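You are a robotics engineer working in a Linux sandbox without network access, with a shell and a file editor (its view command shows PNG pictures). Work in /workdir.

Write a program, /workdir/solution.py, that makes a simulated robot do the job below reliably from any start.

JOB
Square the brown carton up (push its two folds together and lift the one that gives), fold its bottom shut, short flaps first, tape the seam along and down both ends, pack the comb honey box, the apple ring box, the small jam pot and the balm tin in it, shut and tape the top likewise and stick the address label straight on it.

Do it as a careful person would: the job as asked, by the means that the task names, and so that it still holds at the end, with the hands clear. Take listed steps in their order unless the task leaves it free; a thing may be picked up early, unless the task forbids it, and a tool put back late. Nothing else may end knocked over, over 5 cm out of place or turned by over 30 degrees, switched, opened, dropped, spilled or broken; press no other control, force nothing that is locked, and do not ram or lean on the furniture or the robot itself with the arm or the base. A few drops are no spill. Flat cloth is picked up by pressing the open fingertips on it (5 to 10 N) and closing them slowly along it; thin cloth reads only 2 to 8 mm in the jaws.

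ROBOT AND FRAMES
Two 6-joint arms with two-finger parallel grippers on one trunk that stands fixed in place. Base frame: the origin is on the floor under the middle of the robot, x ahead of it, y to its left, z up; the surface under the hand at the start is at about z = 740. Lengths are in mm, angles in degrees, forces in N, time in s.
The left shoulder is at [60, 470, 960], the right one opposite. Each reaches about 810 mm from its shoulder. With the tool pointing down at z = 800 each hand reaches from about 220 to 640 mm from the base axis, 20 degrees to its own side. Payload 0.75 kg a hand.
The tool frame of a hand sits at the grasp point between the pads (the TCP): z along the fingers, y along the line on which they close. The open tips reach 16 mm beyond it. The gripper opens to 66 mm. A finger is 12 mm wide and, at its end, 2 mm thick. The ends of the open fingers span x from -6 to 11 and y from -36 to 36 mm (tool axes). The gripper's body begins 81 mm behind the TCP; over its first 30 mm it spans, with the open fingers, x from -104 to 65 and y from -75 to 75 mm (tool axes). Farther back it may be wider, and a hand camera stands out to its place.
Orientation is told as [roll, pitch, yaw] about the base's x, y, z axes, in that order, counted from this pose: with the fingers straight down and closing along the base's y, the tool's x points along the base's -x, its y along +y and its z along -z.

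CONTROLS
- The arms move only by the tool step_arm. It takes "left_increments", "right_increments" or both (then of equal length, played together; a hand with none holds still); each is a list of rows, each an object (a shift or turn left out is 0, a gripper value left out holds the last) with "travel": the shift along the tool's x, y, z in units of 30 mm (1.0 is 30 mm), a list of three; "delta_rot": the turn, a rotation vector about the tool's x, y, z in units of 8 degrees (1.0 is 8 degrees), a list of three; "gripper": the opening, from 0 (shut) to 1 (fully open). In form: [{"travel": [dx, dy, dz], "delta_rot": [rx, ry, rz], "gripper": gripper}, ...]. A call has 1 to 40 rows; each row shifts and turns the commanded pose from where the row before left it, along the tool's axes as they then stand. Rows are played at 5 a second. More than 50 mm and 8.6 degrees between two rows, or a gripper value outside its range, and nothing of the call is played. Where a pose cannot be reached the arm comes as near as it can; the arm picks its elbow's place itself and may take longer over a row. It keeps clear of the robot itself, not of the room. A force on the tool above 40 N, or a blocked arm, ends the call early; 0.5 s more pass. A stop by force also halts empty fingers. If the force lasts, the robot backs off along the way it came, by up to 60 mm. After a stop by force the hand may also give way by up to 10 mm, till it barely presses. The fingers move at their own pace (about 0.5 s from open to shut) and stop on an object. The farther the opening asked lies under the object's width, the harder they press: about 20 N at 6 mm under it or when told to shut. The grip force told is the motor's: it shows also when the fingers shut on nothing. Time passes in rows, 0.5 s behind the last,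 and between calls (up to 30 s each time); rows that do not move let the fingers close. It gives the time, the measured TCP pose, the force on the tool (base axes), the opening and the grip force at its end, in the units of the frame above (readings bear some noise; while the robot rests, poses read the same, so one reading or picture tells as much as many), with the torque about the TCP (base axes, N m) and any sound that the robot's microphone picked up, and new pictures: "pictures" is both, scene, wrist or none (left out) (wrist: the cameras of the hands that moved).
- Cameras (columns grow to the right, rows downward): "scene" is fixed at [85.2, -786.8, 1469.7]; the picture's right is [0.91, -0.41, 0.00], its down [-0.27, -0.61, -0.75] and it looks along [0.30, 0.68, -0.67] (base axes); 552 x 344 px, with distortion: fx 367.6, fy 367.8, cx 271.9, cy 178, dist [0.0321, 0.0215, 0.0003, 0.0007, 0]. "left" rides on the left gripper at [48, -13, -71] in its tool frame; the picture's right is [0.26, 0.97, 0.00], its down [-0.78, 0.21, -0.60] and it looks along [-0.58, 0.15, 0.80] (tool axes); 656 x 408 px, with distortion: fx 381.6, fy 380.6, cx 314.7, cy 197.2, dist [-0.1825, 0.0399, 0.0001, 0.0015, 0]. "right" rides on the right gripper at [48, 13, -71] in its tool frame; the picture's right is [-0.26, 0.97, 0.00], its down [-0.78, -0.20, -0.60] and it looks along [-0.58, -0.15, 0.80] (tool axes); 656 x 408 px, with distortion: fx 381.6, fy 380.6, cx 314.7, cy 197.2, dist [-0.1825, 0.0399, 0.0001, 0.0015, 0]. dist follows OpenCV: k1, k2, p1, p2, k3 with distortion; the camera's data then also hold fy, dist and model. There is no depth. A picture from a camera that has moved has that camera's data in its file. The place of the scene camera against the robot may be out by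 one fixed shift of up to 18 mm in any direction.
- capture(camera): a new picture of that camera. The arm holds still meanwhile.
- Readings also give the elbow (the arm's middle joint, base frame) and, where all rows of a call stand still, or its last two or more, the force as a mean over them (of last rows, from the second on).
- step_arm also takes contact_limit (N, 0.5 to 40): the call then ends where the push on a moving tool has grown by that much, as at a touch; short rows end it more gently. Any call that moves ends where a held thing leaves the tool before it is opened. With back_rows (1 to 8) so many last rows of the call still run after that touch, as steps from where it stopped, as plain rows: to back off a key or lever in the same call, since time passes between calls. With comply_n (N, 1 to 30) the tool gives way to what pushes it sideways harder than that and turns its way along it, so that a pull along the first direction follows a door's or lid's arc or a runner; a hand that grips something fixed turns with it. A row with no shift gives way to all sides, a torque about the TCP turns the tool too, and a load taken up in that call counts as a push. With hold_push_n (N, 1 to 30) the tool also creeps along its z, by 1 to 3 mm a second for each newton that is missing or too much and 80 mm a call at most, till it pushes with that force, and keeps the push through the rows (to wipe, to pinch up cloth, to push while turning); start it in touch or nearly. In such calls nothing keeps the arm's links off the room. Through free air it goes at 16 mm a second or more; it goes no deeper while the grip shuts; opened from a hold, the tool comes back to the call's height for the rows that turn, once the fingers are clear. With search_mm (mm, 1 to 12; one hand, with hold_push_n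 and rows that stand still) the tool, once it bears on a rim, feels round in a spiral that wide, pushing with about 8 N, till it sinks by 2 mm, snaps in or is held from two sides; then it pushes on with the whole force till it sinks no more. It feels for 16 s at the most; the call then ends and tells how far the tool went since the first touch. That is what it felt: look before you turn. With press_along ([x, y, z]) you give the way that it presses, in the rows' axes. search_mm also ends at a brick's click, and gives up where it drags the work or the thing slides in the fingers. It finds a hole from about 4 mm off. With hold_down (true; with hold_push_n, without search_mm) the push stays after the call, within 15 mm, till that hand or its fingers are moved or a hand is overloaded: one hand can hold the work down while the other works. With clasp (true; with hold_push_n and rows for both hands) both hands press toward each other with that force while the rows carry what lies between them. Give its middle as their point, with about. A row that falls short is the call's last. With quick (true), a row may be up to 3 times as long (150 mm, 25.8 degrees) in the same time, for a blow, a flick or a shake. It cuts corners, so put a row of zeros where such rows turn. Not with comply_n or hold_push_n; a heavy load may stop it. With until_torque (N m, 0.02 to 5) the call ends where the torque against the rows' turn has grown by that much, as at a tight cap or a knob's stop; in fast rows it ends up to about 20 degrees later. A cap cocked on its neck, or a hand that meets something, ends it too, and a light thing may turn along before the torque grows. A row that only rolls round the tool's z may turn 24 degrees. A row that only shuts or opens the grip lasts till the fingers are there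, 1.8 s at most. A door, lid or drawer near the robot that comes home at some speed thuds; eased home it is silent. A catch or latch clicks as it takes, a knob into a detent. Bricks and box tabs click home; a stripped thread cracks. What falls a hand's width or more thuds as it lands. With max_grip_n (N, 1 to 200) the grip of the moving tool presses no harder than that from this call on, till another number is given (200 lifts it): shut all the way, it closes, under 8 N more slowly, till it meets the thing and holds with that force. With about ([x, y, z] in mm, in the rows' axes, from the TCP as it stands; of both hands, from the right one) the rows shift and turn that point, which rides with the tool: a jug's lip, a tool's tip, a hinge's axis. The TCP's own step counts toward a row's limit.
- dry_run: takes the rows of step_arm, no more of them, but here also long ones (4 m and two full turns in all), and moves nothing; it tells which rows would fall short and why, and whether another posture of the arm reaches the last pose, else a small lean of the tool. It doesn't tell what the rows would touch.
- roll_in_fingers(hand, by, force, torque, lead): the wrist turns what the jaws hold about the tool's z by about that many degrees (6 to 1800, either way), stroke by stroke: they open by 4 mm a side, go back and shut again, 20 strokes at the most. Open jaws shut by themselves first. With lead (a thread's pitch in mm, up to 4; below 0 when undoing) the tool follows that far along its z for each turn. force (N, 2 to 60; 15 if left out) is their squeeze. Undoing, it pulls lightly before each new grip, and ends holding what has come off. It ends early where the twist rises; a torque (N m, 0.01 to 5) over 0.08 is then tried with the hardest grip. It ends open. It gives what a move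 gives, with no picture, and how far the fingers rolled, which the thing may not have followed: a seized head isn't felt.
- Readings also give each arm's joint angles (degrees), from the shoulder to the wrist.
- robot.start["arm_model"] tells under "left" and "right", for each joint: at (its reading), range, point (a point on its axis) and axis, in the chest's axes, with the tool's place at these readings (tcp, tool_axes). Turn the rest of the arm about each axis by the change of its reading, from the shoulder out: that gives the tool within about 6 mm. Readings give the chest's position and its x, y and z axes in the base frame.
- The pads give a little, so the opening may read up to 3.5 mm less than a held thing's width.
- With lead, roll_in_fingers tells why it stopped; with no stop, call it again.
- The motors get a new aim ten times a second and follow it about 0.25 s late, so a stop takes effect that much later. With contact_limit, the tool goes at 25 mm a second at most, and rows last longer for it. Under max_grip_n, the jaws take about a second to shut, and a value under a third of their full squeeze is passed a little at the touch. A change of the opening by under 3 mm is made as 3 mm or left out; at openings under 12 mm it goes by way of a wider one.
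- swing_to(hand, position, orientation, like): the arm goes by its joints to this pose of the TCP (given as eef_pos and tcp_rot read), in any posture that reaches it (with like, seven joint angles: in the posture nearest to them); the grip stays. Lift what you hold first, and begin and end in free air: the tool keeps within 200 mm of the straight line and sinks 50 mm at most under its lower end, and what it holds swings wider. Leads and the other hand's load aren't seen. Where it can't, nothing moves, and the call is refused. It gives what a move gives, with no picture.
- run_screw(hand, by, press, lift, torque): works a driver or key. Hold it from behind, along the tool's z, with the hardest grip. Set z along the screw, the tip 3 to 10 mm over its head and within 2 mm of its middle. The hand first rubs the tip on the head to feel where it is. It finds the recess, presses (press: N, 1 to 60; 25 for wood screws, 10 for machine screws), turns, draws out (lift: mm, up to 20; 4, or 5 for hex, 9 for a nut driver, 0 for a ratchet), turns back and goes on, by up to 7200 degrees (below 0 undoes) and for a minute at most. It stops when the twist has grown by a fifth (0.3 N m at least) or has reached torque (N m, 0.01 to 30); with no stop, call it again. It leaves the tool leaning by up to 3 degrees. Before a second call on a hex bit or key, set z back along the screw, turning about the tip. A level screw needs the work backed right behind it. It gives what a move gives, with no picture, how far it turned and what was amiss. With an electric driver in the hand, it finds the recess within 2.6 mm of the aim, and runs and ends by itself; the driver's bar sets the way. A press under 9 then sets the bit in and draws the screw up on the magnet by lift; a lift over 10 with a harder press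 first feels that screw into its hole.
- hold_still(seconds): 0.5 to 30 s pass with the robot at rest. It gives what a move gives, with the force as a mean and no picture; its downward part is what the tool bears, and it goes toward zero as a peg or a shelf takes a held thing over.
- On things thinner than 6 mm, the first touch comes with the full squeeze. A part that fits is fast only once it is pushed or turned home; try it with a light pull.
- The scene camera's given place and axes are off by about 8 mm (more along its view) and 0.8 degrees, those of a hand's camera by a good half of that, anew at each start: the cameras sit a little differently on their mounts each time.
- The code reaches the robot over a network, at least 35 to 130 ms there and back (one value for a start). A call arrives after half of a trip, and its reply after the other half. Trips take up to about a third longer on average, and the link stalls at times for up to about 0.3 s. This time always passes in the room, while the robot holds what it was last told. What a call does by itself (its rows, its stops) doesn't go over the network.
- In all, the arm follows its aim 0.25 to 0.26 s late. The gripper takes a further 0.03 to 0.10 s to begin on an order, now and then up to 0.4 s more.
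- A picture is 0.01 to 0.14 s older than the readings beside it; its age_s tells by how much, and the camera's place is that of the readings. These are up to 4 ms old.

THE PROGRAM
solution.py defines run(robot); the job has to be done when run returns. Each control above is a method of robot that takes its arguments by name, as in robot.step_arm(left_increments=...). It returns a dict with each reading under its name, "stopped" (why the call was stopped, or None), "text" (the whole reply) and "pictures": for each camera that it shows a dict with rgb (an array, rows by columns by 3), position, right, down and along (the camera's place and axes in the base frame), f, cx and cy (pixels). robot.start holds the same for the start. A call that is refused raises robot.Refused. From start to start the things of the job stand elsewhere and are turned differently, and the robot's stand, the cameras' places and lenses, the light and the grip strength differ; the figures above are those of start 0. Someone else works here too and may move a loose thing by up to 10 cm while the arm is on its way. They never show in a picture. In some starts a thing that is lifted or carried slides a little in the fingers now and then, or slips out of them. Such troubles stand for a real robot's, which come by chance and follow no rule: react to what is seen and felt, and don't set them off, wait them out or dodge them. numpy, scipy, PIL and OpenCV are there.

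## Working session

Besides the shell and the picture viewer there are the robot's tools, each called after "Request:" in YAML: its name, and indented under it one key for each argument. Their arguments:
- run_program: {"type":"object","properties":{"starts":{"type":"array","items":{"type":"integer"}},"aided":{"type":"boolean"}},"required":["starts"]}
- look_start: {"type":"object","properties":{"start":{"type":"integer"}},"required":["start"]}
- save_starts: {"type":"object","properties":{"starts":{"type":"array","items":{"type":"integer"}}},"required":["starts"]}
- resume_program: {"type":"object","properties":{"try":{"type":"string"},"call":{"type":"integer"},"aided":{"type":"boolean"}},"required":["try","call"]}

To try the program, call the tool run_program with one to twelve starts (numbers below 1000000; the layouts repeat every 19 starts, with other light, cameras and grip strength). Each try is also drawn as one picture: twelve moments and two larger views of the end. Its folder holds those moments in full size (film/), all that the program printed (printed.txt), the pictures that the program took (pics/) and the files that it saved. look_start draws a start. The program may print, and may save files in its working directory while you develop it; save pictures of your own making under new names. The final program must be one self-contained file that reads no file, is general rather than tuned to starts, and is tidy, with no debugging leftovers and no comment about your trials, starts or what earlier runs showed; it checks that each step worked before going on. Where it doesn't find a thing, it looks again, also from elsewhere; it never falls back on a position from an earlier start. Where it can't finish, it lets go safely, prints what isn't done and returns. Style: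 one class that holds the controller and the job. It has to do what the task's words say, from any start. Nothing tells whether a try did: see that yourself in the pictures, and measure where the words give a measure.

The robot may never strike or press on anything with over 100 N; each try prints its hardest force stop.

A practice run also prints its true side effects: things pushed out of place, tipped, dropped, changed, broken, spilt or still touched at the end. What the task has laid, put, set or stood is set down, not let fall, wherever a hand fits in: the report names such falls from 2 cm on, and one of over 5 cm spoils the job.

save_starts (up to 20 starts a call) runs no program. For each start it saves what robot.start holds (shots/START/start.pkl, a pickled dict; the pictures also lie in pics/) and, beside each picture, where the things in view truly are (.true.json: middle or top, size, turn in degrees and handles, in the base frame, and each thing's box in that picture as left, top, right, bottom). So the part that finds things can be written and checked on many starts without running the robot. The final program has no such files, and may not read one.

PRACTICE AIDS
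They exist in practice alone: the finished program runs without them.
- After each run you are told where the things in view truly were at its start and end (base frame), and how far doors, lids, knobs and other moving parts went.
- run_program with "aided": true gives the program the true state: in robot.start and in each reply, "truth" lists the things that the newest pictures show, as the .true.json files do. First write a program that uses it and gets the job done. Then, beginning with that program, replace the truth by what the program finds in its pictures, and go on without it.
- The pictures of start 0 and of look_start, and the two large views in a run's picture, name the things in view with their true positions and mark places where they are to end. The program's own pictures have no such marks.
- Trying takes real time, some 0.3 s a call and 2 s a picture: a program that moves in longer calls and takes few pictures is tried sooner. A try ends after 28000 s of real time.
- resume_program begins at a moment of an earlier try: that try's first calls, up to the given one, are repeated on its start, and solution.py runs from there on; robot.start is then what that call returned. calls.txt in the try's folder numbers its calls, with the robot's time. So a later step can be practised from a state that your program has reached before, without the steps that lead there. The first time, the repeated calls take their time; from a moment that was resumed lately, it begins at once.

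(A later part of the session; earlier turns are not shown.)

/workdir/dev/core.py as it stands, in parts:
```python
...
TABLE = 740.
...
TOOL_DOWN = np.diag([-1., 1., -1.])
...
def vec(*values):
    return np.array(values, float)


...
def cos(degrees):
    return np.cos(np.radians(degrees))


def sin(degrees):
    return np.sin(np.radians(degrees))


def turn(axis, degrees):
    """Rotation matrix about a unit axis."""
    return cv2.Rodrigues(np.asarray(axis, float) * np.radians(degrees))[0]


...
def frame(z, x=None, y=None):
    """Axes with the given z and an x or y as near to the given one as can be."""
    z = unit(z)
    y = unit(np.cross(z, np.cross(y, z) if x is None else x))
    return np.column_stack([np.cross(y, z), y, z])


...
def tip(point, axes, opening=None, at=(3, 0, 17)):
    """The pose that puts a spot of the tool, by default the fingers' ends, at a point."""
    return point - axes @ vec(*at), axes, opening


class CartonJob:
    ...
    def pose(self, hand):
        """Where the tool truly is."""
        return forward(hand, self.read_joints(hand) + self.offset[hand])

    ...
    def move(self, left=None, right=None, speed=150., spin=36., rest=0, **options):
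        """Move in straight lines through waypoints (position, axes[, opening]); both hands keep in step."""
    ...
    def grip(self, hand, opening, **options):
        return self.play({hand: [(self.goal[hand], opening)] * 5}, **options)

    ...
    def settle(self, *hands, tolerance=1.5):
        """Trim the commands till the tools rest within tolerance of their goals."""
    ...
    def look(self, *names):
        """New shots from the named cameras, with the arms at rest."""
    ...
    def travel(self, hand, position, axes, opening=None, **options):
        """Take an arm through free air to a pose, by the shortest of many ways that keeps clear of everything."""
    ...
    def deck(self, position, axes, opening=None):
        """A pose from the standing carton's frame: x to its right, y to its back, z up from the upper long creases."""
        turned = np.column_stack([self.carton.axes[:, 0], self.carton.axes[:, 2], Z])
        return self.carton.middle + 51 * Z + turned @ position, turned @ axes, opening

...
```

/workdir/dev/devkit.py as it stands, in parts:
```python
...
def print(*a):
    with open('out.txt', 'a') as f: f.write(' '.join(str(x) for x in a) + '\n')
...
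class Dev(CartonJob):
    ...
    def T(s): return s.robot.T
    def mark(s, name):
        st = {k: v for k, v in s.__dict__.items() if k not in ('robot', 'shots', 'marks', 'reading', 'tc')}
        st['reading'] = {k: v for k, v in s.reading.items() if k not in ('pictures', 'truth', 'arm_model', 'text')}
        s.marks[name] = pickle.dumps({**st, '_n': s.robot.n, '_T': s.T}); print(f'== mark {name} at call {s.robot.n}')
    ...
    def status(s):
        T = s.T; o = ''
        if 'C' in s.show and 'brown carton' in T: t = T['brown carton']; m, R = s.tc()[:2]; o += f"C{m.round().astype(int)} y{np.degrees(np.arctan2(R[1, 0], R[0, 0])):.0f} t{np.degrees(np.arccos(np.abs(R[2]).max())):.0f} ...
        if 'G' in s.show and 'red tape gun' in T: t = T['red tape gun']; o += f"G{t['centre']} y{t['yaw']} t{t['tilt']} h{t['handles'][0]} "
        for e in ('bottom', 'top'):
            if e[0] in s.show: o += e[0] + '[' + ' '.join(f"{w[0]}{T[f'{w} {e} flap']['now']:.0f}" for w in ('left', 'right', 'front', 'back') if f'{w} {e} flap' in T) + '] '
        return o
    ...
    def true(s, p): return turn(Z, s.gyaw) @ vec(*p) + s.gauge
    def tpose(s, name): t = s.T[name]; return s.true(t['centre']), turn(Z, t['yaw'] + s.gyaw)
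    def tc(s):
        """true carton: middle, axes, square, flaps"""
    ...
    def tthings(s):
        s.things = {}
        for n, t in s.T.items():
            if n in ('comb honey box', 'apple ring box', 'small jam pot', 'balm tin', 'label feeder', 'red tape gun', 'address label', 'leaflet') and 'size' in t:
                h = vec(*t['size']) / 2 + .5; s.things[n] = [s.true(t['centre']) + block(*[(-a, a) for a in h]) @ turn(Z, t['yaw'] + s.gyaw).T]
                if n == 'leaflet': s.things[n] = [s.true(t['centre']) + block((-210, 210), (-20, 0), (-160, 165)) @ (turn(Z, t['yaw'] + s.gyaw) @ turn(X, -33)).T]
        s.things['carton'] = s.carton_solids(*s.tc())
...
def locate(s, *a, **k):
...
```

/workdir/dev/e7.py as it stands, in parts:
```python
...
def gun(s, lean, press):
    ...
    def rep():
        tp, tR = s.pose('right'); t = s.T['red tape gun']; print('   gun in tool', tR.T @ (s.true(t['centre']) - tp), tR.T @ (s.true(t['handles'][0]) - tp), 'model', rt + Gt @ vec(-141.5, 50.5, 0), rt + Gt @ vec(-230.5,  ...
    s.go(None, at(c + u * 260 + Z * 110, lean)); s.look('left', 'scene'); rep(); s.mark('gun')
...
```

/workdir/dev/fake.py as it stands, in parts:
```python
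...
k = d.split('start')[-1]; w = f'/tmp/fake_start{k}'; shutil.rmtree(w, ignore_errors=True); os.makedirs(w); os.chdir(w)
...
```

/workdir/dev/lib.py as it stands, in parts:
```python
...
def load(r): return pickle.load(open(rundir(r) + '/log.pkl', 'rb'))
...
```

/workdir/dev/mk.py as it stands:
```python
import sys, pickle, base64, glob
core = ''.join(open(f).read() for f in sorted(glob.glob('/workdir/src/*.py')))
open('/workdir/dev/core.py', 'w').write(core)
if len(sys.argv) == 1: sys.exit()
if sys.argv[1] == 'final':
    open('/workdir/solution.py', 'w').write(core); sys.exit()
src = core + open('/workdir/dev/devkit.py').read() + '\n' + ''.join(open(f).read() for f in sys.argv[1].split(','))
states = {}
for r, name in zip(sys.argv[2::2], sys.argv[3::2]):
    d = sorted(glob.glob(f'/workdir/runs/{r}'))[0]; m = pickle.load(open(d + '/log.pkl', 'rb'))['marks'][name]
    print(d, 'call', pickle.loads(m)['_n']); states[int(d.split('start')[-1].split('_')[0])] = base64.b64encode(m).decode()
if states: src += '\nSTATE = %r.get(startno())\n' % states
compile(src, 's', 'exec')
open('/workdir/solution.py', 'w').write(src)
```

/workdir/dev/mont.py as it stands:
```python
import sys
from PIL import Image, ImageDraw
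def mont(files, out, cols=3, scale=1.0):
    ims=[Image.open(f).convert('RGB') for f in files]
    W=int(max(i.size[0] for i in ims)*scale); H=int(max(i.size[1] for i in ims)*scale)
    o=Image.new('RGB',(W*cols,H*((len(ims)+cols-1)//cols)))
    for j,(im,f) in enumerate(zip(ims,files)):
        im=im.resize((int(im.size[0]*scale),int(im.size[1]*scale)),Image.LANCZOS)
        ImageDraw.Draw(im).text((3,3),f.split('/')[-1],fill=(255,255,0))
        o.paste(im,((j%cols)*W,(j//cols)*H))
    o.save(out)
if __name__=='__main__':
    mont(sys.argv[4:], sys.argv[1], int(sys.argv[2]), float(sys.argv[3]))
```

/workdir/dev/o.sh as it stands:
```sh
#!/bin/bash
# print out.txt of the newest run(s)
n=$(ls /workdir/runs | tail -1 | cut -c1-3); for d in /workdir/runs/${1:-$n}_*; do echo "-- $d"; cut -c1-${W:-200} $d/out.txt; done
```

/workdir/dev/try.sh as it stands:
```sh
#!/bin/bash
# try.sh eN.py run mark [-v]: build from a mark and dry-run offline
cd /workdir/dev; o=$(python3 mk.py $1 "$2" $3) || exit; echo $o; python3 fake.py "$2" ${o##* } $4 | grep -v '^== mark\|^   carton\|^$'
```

```bash
cd /workdir; dev/o.sh | tail -13
```

```text
#67 173s L[317 -151 1009] e[1 -1 16] F[0 2 11] g0 C[352 -223 876] y-89 t0 W90 b[l87 r96 f44 b0] t[l-0 r0 f-2 b4]
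#68 176s R[357 -280 1046] e[1 0 -1] F[0 -1 -4] g44 C[351 -226 876] y-87 t0 W89 b[l88 r86 f48 b-2] t[l-0 r0 f0 b4]
#69 179s L[339 -149 946] e[8 0 15] F[4 -1 10] g0 C[348 -228 876] y-88 t0 W89 b[l90 r90 f90 b-2] t[l-0 r0 f3 b4]
#70 181s L[329 -154 944] e[1 -3 19] F[-1 3 3] g0 C[347 -228 876] y-87 t0 W89 b[l90 r90 f90 b-2] t[l-0 r0 f3 b4]
== mark front at call 70
#73 189s R[385 -297 1001] e[4 -1 12] F[5 -3 10] g0 C[352 -227 876] y-87 t0 W89 b[l90 r90 f88 b46] t[l-0 r0 f-0 b4]
#74 192s R[373 -299 949] e[9 -2 20] F[-10 -4 33] g0 C[362 -226 876] y-87 t0 W89 b[l90 r90 f90 b90] t[l-0 r0 f-5 b4]
== mark longs at call 74
#75 195s L[349 -155 943] e[3 -5 30] F[-1 2 15] g28 C[363 -226 875] y-87 t0 W89 b[l90 r90 f90 b90] t[l-0 r0 f-6 b4]
#76 197s R[365 -298 1019] e[1 -1 -1] F[-1 0 -6] g0 C[352 -227 876] y-87 t0 W89 b[l90 r90 f90 b90] t[l-0 r0 f1 b4]
#77 197s L[350 -156 943] e[3 -5 31] F[-2 2 14] g28 R[366 -298 1019] e[1 -1 0] F[-2 0 -6] g0 C[352 -227 876] y-87 t0 W89 b[l90 r90 f90 b90] t[l-0 r0 f1 b4]
   carton [ 352. -227.  876.] yaw -87.2 sq 89.0 flaps(f r b l) [[90, 90, 90, 90], [1, 0, 4, 0]]
== mark shut at call 77
```

```bash
cd /workdir; cat > src/i_tape.py <<'E'

    # ---------------------------------------------------------------- taping

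    def gun_grasp(self, up, opening):
        """The pose that takes the lying gun by its handle, close to the roll."""
        x, y, yaw = self.gun
        return vec(x, y, TABLE + 22 + up) + turn(Z, yaw) @ vec(-42, -17, 0), turn(Z, yaw) @ TOOL_DOWN, opening

    def take_gun(self):
        self.travel('right', *self.gun_grasp(90, 50))
        self.move(right=self.gun_grasp(50, 50), rest=1)
        self.settle('right')
        self.move(right=self.gun_grasp(0, 50), speed=60)
        self.grip('right', 0)
        self.things.pop('red tape gun')
        self.load['right'] = [(-75, 24, -7, 60), (-150, -15, -7, 38), (-178, -33, -7, 28), (30, 0, -7, 20), (70, 0, -7, 20), (105, 0, -7, 20)]
        self.move(right=self.gun_grasp(110, 0), speed=80)

    def roller(self, along, up, lean):
        """The pose that holds the gun upright over the seam, with its handle leaning to the left and its roller at this spot."""
        axes = turn(Y, -lean) @ frame(Y, x=Z) @ turn(Y, -2)
        return self.deck(*tip(vec(along, 0, up), axes, 0, (-178.6, -33.5, -.8)))
E
cat > dev/e18.py <<'E'
def gunpose(s):
    p, G = s.tpose('red tape gun'); s.gun = vec(*p[:2], np.degrees(np.arctan2(G[1, 0], G[0, 0])))
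def rep(s, tag=''):
    known = ('wall', 'flap', 'box', 'pot', 'tin', 'feeder', 'leaflet', 'carton', 'inside')
    new = {k: {a: b for a, b in t.items() if a not in ('name', 'box', '_n', 'foot_top_z')} for k, t in s.T.items() if not any(k.endswith(x) for x in known) and k not in ('red tape gun', 'address label') and t['_n'] >= s.robot.n - 1}
    tp, tR = s.pose('right'); t = s.T['red tape gun']; m, R = s.tc()[:2]; D = np.column_stack([R[:, 0] * -np.sign(R[1, 0]), np.cross(Z, R[:, 0] * -np.sign(R[1, 0])), Z])
    print('  ', tag, 'roller', (D.T @ (tp + tR @ vec(-178.6, -33.5, -.8) - m - 51 * Z)).round(), 'gun in tool', (tR.T @ (s.true(t['centre']) - tp)).round(), (tR.T @ (s.true(t['handles'][0]) - tp)).round(), s.robot.n - t['_n'], new or '')
def step(s, *a, **k):
    s.move(right=[s.roller(*x) for x in a], pictures='both', **{'speed': 40, **k}); rep(s, a[-1])
def exp(s):
    s.show = 'Cbt'; s.quiet = True; s.locate(); gunpose(s); s.take_gun()
    s.travel('right', *s.roller(175, 40, 0)); s.move(right=s.roller(160, -45, 0)); s.settle('right'); s.look('right', 'scene'); rep(s); s.mark('gun')
    step(s, (130, -45, 0)); step(s, (130, -20, 0)); step(s, (130, 0, 0), (128, 5, 0), (120, 5, 0)); step(s, (70, 4, 0)); step(s, (-10, 4, 0)); s.mark('half')
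E
dev/try.sh e18.py 026_start24 shut; cd dev; python3 - <<'E'
from core import *
Gt=turn(Y,2)@np.diag([-1.,1,-1]); print(Gt@(vec(141.5,-50.5,0)-vec(-37,-17,-7)))
t=-X; back=Z*cos(20)+t*sin(20); print((frame(np.cross(Z,t),x=-back)@Gt.T).round(2)); print((turn(Y,-20)@frame(Y,x=Z)@turn(Y,-2)).round(2))
E
```

```text
/workdir/runs/026_start24 call 77
    roller [160.   3. -38.] gun in tool [-298.  159.   24.] [-299.  189.  -66.] 93 
   (130, -45, 0) roller [129.   1. -45.] gun in tool [-291.  188.   29.] [-295.  218.  -61.] 94 
   (130, -20, 0) roller [127.   0. -15.] gun in tool [-319.  192.   28.] [-322.  221.  -62.] 95 
   (120, 5, 0) roller [119.   1.   5.] gun in tool [-341.  199.   32.] [-345.  228.  -58.] 96 
   (70, 4, 0) roller [69. -0.  4.] gun in tool [-340.  248.   33.] [-344.  278.  -57.] 97 
   (-10, 4, 0) roller [-12.  -1.   2.] gun in tool [-339.  329.   34.] [-342.  359.  -56.] 98 
[-178.6355591   -33.5          -0.76617563]
[[-0.34  0.94  0.01]
 [ 0.03  0.    1.  ]
 [ 0.94  0.34 -0.03]]
[[-0.34  0.94  0.01]
 [ 0.03  0.    1.  ]
 [ 0.94  0.34 -0.03]]
```

Request:
resume_program:
  try: "026_start24"
  call: 77
  aided: true

```text
start 24: the program ran to its end; ended at 234 s after 16 calls; force stops 0; side effects: parcel back bottom is still touched; parcel front bottom is still touched; parcel gun is still touched; picture: runs/027_start24/film.png
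truly, at the start (base frame, mm): brown carton middle [358.0, -145.0, 742.0], turned -90.0 degrees; comb honey box middle [253.0, 70.0, 755.0], turned -87.0 degrees; brown carton inside top [313.0, -145.0, 828.0], turned -90.0 degrees; apple ring box middle [380.0, 79.0, 758.0], turned 174.0 degrees; small jam pot middle [292.0, 238.0, 759.0], turned 8.0 degrees; balm tin middle [435.0, 207.0, 753.0], turned -171.0 degrees; address label middle [503.0, 100.0, 815.0], turned -90.0 degrees; label feeder middle [529.0, 100.0, 777.0], turned -90.0 degrees; brown carton left bottom flap middle [268.0, -110.0, 749.0], turned to 0.0 degrees (shut 90.0, open 0.0); brown carton left wall middle [358.0, -110.0, 749.0], turned to 2.0 degrees (shut 90.0, open 0.0); brown carton front bottom flap middle [264.0, -145.0, 742.0], turned to 0.0 degrees (shut 90.0, open 0.0); brown carton back bottom flap middle [264.0, -315.0, 752.0], turned to 0.0 degrees (shut 90.0, open 0.0); brown carton back wall middle [358.0, -315.0, 752.0], turned to 178.0 degrees (shut 90.0, open 0.0); brown carton left top flap middle [448.0, -110.0, 749.0], turned to 0.0 degrees (shut 90.0, open 0.0); brown carton front top flap middle [452.0, -145.0, 742.0], turned to 0.0 degrees (shut 90.0, open 0.0); brown carton right bottom flap middle [268.0, -350.0, 745.0], turned to -0.0 degrees (shut 90.0, open 0.0)
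truly, at the end (base frame, mm): brown carton middle [262.0, -228.0, 876.0], turned -87.0 degrees; comb honey box middle [253.0, 70.0, 755.0], turned -87.0 degrees; brown carton inside top [349.0, -224.0, 921.0], turned -87.0 degrees; apple ring box middle [380.0, 79.0, 758.0], turned 174.0 degrees; address label middle [503.0, 100.0, 815.0], turned -90.0 degrees; brown carton left bottom flap middle [345.0, -147.0, 923.0], turned to 90.0 degrees (shut 90.0, open 0.0); red tape gun middle [383.0, -266.0, 1058.0], turned 3.0 degrees; brown carton left wall middle [344.0, -104.0, 876.0], turned to 89.0 degrees (shut 90.0, open 0.0); brown carton back bottom flap middle [393.0, -225.0, 927.0], turned to 90.3 degrees (shut 90.0, open 0.0); brown carton front bottom flap middle [306.0, -226.0, 927.0], turned to 90.3 degrees (shut 90.0, open 0.0); brown carton back wall middle [436.0, -223.0, 876.0], turned to 91.0 degrees (shut 90.0, open 0.0); brown carton right bottom flap middle [353.0, -304.0, 923.0], turned to 90.0 degrees (shut 90.0, open 0.0); brown carton front top flap middle [263.0, -228.0, 783.0], turned to 1.2 degrees (shut 90.0, open 0.0); brown carton right wall middle [355.0, -348.0, 876.0], turned to 89.0 degrees (shut 90.0, open 0.0); brown carton right top flap middle [354.0, -348.0, 787.0], turned to 0.0 degrees (shut 90.0, open 0.0); label feeder middle [529.0, 100.0, 777.0], turned -90.0 degrees
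truly, parts that move: brown carton left bottom flap turns from 90 (shut) to 0 (open) degrees: 0 at the start, 0 to 98 on the way, 90 at the end; brown carton left wall turns from 90 (shut) to 0 (open) degrees: 2 at the start, 2 to 90.7 on the way, 89 at the end; brown carton front bottom flap turns from 90 (shut) to 0 (open) degrees: 0 at the start, 0 to 90.3 on the way, 90.3 at the end; brown carton back bottom flap turns from 90 (shut) to 0 (open) degrees: 0 at the start, -1.5 to 90.3 on the way, 90.3 at the end; brown carton back wall turns from 90 (shut) to 0 (open) degrees: 178 at the start, 89.3 to 178 on the way, 91 at the end; brown carton left top flap turns from 90 (shut) to 0 (open) degrees: 0 at the start, 0 to 0 on the way, 0 at the end; brown carton front top flap turns from 90 (shut) to 0 (open) degrees: 0 at the start, -6 to 3.1 on the way, 1.2 at the end; brown carton right bottom flap turns from 90 (shut) to 0 (open) degrees: -0 at the start, -0 to 96.4 on the way, 90 at the end
```

```bash
cd /workdir; W=400 dev/o.sh; cd runs/027*; python3 ../../dev/mont.py ../../v/m.png 3 1 $(ls c*_scene.jpg | tail -6)
```

```text
-- /workdir/runs/027_start24
#78 198s L[350 -156 943] e[3 -5 31] F[-1 2 14] g28 R[366 -298 1019] e[1 -1 0] F[0 0 -5] g0 C[352 -227 876] y-87 t0 W89 b[l90 r90 f90 b90] t[l-0 r0 f1 b4]
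   carton [ 352. -227.  876.] yaw -87.2 sq 89.0 flaps(f r b l) [[90, 90, 90, 90], [1, 0, 4, 0]]
#88 223s R[368 -419 1059] e[0 0 -1] F[1 0 0] g22 C[352 -227 876] y-87 t0 W89 b[l90 r90 f90 b90] t[l-0 r0 f1 b4]
    roller [159.  -1. -46.] gun in tool [-44.  17.  27.] [ 31.   0. -29.] 0 
== mark gun at call 88
#89 224s R[367 -391 1058] e[0 -2 -3] F[-6 -7 -5] g22 C[352 -227 876] y-87 t0 W89 b[l90 r90 f90 b90] t[l-0 r0 f1 b4]
   (130, -45, 0) roller [130.  -1. -48.] gun in tool [-44.  17.  27.] [ 30.  -1. -29.] 0 
#90 226s R[367 -389 1079] e[0 0 -6] F[1 2 -13] g22 C[351 -227 876] y-87 t0 W89 b[l90 r90 f90 b90] t[l-0 r0 f1 b4]
   (130, -20, 0) roller [129.  -3. -26.] gun in tool [-44.  17.  28.] [ 31.   0. -30.] 0 
#91 228s R[366 -381 1106] e[0 -1 -5] F[-5 -7 -8] g22 C[351 -227 876] y-87 t0 W89 b[l90 r90 f90 b90] t[l-0 r0 f1 b4]
   (120, 5, 0) roller [120.  -2.   1.] gun in tool [-43.  17.  27.] [ 31.  -1. -30.] 0 
#92 231s R[364 -330 1105] e[0 -1 -5] F[-3 -8 -6] g22 C[351 -227 876] y-87 t0 W89 b[l90 r90 f90 b90] t[l-0 r0 f1 b4]
   (70, 4, 0) roller [69. -3. -0.] gun in tool [-44.  17.  27.] [ 30.   0. -30.] 0 
#93 234s R[360 -251 1104] e[0 -2 -6] F[-3 -9 -6] g22 C[351 -227 876] y-87 t0 W89 b[l90 r90 f90 b90] t[l-0 r0 f1 b4]
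   (-10, 4, 0) roller [-10.  -2.  -1.] gun in tool [-44.  17.  27.] [ 30.  -1. -30.] 0 
== mark half at call 93
```

View /workdir/v/m.png

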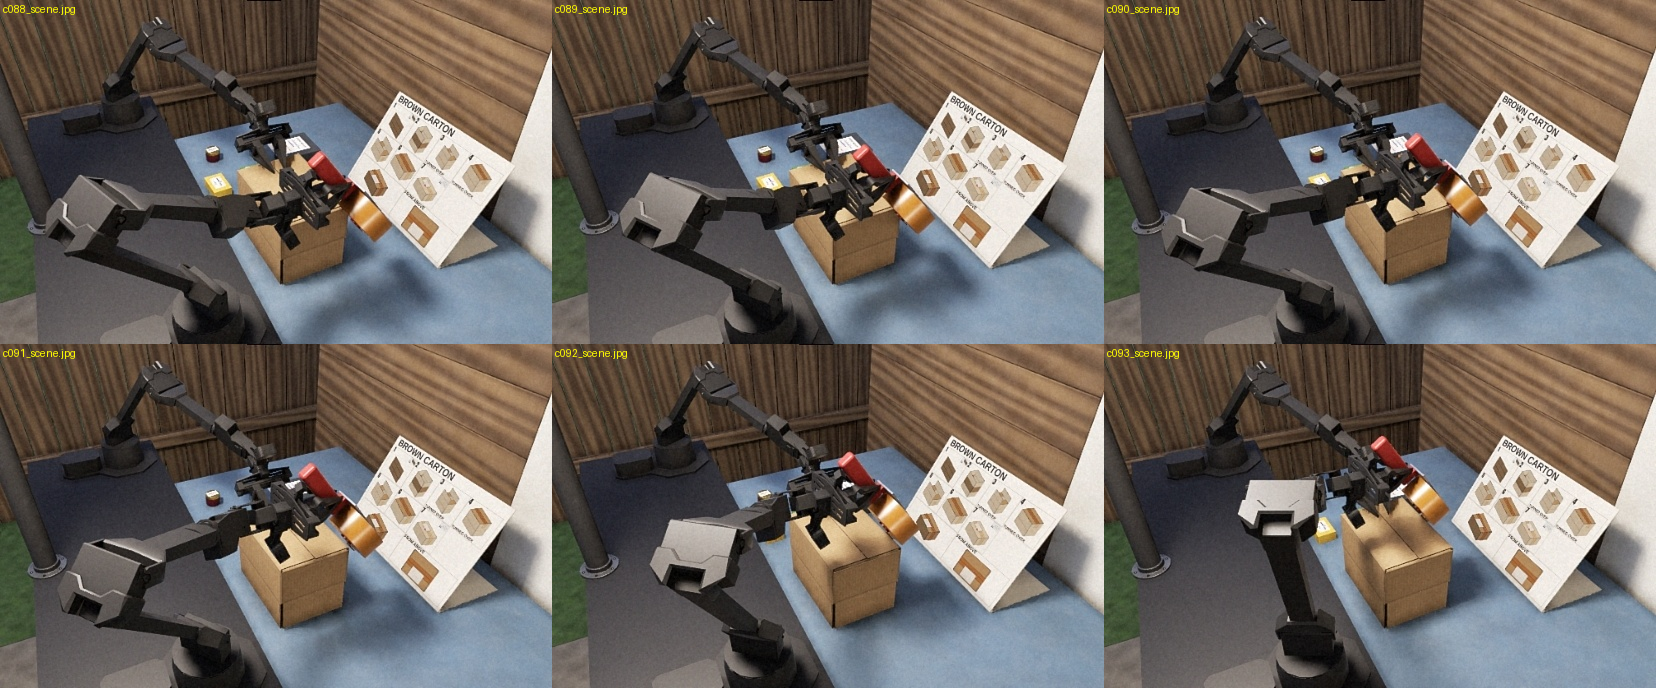

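```bash
cd /workdir; cat dev/e8.py dev/e9.py | cut -c1-330; W=220 dev/o.sh 013 | head -24;  W=220 dev/o.sh 014 | head -20
```

```text
def rows_to(s, h, p, R):
    p0, R0 = s.aim[h]; return {'travel': (R0.T @ (p - p0) / 30).tolist(), 'delta_rot': (turn_vector(R0.T @ R) / 8).tolist()}
def body(s):
    for x, y, R in [(x, -200, TOOL_DOWN) for x in (120, 180, 210, 240, 270)] + [(x, -200, TOOL_DOWN @ turn(Z, 90)) for x in (180, 210, 240)] + [(x, -300, turn(Y, -45) @ TOOL_DOWN) for x in (240, 280, 320)]:
        rows = [rows_to(s, 'right', vec(x, y, 1000), R)] + [{'travel': (R.T @ (-Z * 260) / 30).tolist()}]
        t = s.robot.dry_run(right_increments=rows)['text']; print(x, y, R[:, 2].round(1), R[:, 0].round(1), t[:170].replace('\n', '|'))
def overbend(s):
    s.show = 'Cb'; body(s); H = 'right'
    def geo():
        c, G = s.tpose('brown carton'); c[2] = TABLE; return c, G[:, 0], G[:, 1]
    def top(c, u, a, press, slide=0):
        R = frame(-Z, x=-u); return c + u * (170 * cs(a) + 60 + slide) + Z * (170 * sn(a) + 7.5 - press + 17), R, 60
    s.move((s.goal_pose('left')[0] + vec(-30, 120, 200), None))
    for amax in (135, 155, 170):
        s.look('right', 'scene'); c, u, v = geo(); a0 = s.W(); s.move(None, top(c, u, a0, -40)); s.move(None, top(c, u, a0, 4), speed=50)
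        angles = np.linspace(a0, amax, 8)[1:]
        s.move(None, [top(c, u, a, 8, max(0, a - 120) * 1.2) for a in angles], speed=50, pictures='both')
        s.move(None, [top(c, u, a, -4, (amax - 120) * 1.2) for a in np.linspace(amax, 80, 8)[1:]], speed=50); s.move(None, (s.goal_pose(H)[0] + Z * 60, None), pictures='both')
        s.robot.hold_still(seconds=5); s.look('right', 'scene'); s.mark(f'o{amax}')
def tape(s, lean=20, press=8):
    s.show = 'GC'; c = vec(*s.flat[:2], TABLE); u, v, _ = turn(Z, s.flat[2]).T
    Gt = turn(Y, 2) @ np.diag([-1., 1, -1]); rt = Gt @ (vec(141.5, -50.5, 0) - vec(-37, -17, -7))
    def at(roller, th, t=-u):
        back = Z * cs(th) + t * sn(th); Gw = frame(np.cross(Z, t), x=-back); R = Gw @ Gt.T; return roller - R @ rt, R
    def see(uu): s.view('left', c + u * (uu - 190) + v * 130 + Z * 150, c + u * uu + Z * 20); s.look('scene'); print([k for k in s.T if 'tape' in k])
    c = c + v * 60; z = Z * (25 - press)
    s.move((s.goal_pose('left')[0] + Z * 150, None)); s.go(None, at(c + u * 260 + Z * 70, lean)); see(250); s.mark('gun')
    s.move(None, at(c + u * 260 + z, lean), speed=30); see(250)
    s.move(None, at(c + u * 200 + z, lean), speed=40); see(220)
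    s.move(None, at(c + u * 100 + z, lean), speed=40); see(130)
    s.move(None, at(c + u * 100 + z, -25), spin=20); see(130)
    s.move(None, at(c + u * 100 + z + Z * 5, -55), spin=20); see(130)
    s.move(None, at(c + u * 80 + Z * 80, -20), speed=40); see(130)
def exp(s):
    overbend(s) if startno() == 24 else tape(s)
def tip(p, R, op=None, at=(3, 0, 17)): return (p - R @ vec(*at), R) + (() if op is None else (op,))
def clasp(m, R, sq, gap, P):
    out = []
    for sg, (phi, gam, flip) in zip((-1, 1), P):
        up = R @ vec(0, -sin(phi), cos(phi)); Rt = frame(-sg * R[:, 0] * cos(gam) - up * sin(gam), x=flip * up)
        out.append(tip(m + R @ (sg * (120 + 4 / sin(sq) + gap) * X), Rt, 60, (3 + 5 * flip, 0, 17)))
    return out
def standup(s):
    s.tthings(); s.look('right', 'scene'); m, R, sq, fl = s.pc()
    goal = vec(340, -200, 876); Rg = turn(Z, -68) @ turn(X, -90); rv = turn_vector(R.T @ Rg)
    path = [(m, R)] + [(m + (goal - m) * t * vec(1, 1, 0) + Z * 100, R @ turn(rv, t)) for t in np.linspace(0, 1, 7)] + [(goal + Z, Rg)]
    cartons = [s.carton_solids(*x, sq) for x in path]; P = []
    for i, h in enumerate(HANDS):
        sc = sorted([(round(min(s.leeway(**{h: [clasp(*x, sq, 0, [p, p])[i] for x in path]}, cartons=cartons), s.leeway(**{h: [clasp(*x, sq, 30, [p, p])[i] for x in (path[0], path[-1])]}) + 0), 1), p) for p in [(phi, gam, f) for phi in range(-15, 106, 15) for gam in (15, 25, 35, 45) for f in (1, -1)]])[::-1]
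        print(h, sc[:5]); P.append(sc[0][1])
    s.go(*clasp(m + Z * 120, R, sq, 45, P), opening=60); s.move(*clasp(m, R, sq, 25, P)); s.move(*clasp(m, R, sq, 8, P), speed=60); s.move(*clasp(m, R, sq, -7, P), speed=30)
    s.move(*clasp(m + Z * 100, R, sq, -7, P), speed=80, pictures='both'); s.pc()
    s.move(*[list(w) for w in zip(*[clasp(*x, sq, -7, P) for x in path[2:-1]])], spin=25, pictures='both'); s.pc()
    s.move(*clasp(goal + Z * 1, Rg, sq, -7, P), speed=40, pictures='both'); s.pc()
    s.move(*clasp(goal + Z * 1, Rg, sq, 10, P), speed=30); s.move(*clasp(goal + Z * 10, Rg, sq, 60, P)); s.move(*clasp(goal + Z * 170, Rg, sq, 70, P), pictures='both'); s.pc(); s.mark('up')
    if 'fake' in os.getcwd(): s.tc = lambda: (goal, Rg, sq, fl)
def shear(s):
    m, R, sq, fl = s.pc(); u, w = R[:, 0], R[:, 2]; C = m + 120 * u + 85 * (u * cos(sq) + w * sin(sq)); C[2] = 1012
    RL = frame(-Z * cos(52) + u * sin(52), x=-Z); pl = C - 180 * u + 2 * w - Z * 8
    def Rp(a, dz=0, op=None):
        d = u * cos(a) + w * sin(a); n = u * sin(a) - w * cos(a); return (C - 100 * d + 2 * n + Z * (dz - 16), frame(-Z, x=-d), op)
    print(s.leeway([(pl + Z * 60, RL), (pl, RL)], cartons=[s.carton_solids(m, R, sq)]), s.leeway(None, [Rp(x, 0, 0) for x in range(65, 156, 10)]))
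    s.go((pl + Z * 60, RL), Rp(sq, 60), opening=40); s.move((pl, RL), Rp(sq), speed=60); s.move((pl, RL, 0), Rp(sq, 0, 0), rest=3, pictures='both'); s.pc(); a = sq
    for amax in (100, 120, 140, 155):
        s.move(None, [Rp(x) for x in np.linspace(a, amax, 8)[1:]], spin=25, pictures='both'); s.pc()
        s.move(None, [Rp(x) for x in np.linspace(amax, 90, 8)[1:]], spin=25); s.move(None, Rp(90, 0, 66), rest=3); s.move(None, Rp(90, 45, 66), rest=5, pictures='both'); a = s.pc()[2]
        s.move(None, Rp(a, 45, 40)); s.move(None, Rp(a, 0, 40)); s.move(None, Rp(a, 0, 0), rest=3)
    s.move(None, [Rp(x) for x in np.linspace(a, 90, 4)[1:]], spin=25); s.move((pl, RL, 40), Rp(90, 0, 40), rest=3); s.move((pl + Z * 70, RL), Rp(90, 70), pictures='both'); s.pc(); s.mark('square')
def exp(s):
    standup(s); shear(s)
-- /workdir/runs/013_start43
-- /workdir/runs/014_start43
#20 64s L[358 -57 903] e[-1 -1 -1] F[-2 1 -6] g50 C[361, -151, 742] y-90 t0 W2 G[334, -399, 1009] y-156 t56 h[389, -358, 1075]
#21 66s R[428 -376 988] e[0 0 -1] F[2 2 3] g22 C[361, -151, 742] y-90 t0 W2 G[419, -406, 955] y-92 t89 h[420, -359, 1037]
no view
['red tape gun']
== mark gun at call 22
#23 70s R[428 -374 943] e[0 1 7] F[-6 -1 12] g22 C[361, -151, 746] y-90 t2 W2 G[420, -404, 911] y-90 t90 h[419, -356, 993]
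no view
['red tape gun']
#25 72s R[429 -316 943] e[2 -1 7] F[-3 -7 9] g22 C[361, -151, 746] y-90 t2 W2 G[420, -348, 912] y-92 t89 h[422, -296, 992]
no view
['red tape gun']
#27 76s R[428 -213 946] e[2 2 10] F[-2 -7 12] g22 C[361, -151, 742] y-90 t0 W2 G[420, -245, 915] y-92 t89 h[421, -193, 995]
no view
['red tape gun']
#29 80s R[430 -348 909] e[2 3 4] F[2 3 4] g22 C[361, -151, 742] y-90 t0 W2 G[420, -343, 865] y95 t89 h[424, -373, 955]
no view
['red tape gun']
#31 83s R[436 -416 863] e[8 -5 26] F[-6 -6 34] g22 C[361, -151, 746] y-90 t2 W2 G[424, -388, 830] y96 t89 h[431, -462, 889]
no viewcut: /workdir/runs/013_start43/out.txt: No such file or directory
```

```bash
cd /workdir/runs/027*; python3 ../../dev/mont.py ../../v/m.png 2 1 c088_right.jpg c093_right.jpg
```

```text
(no output)
```

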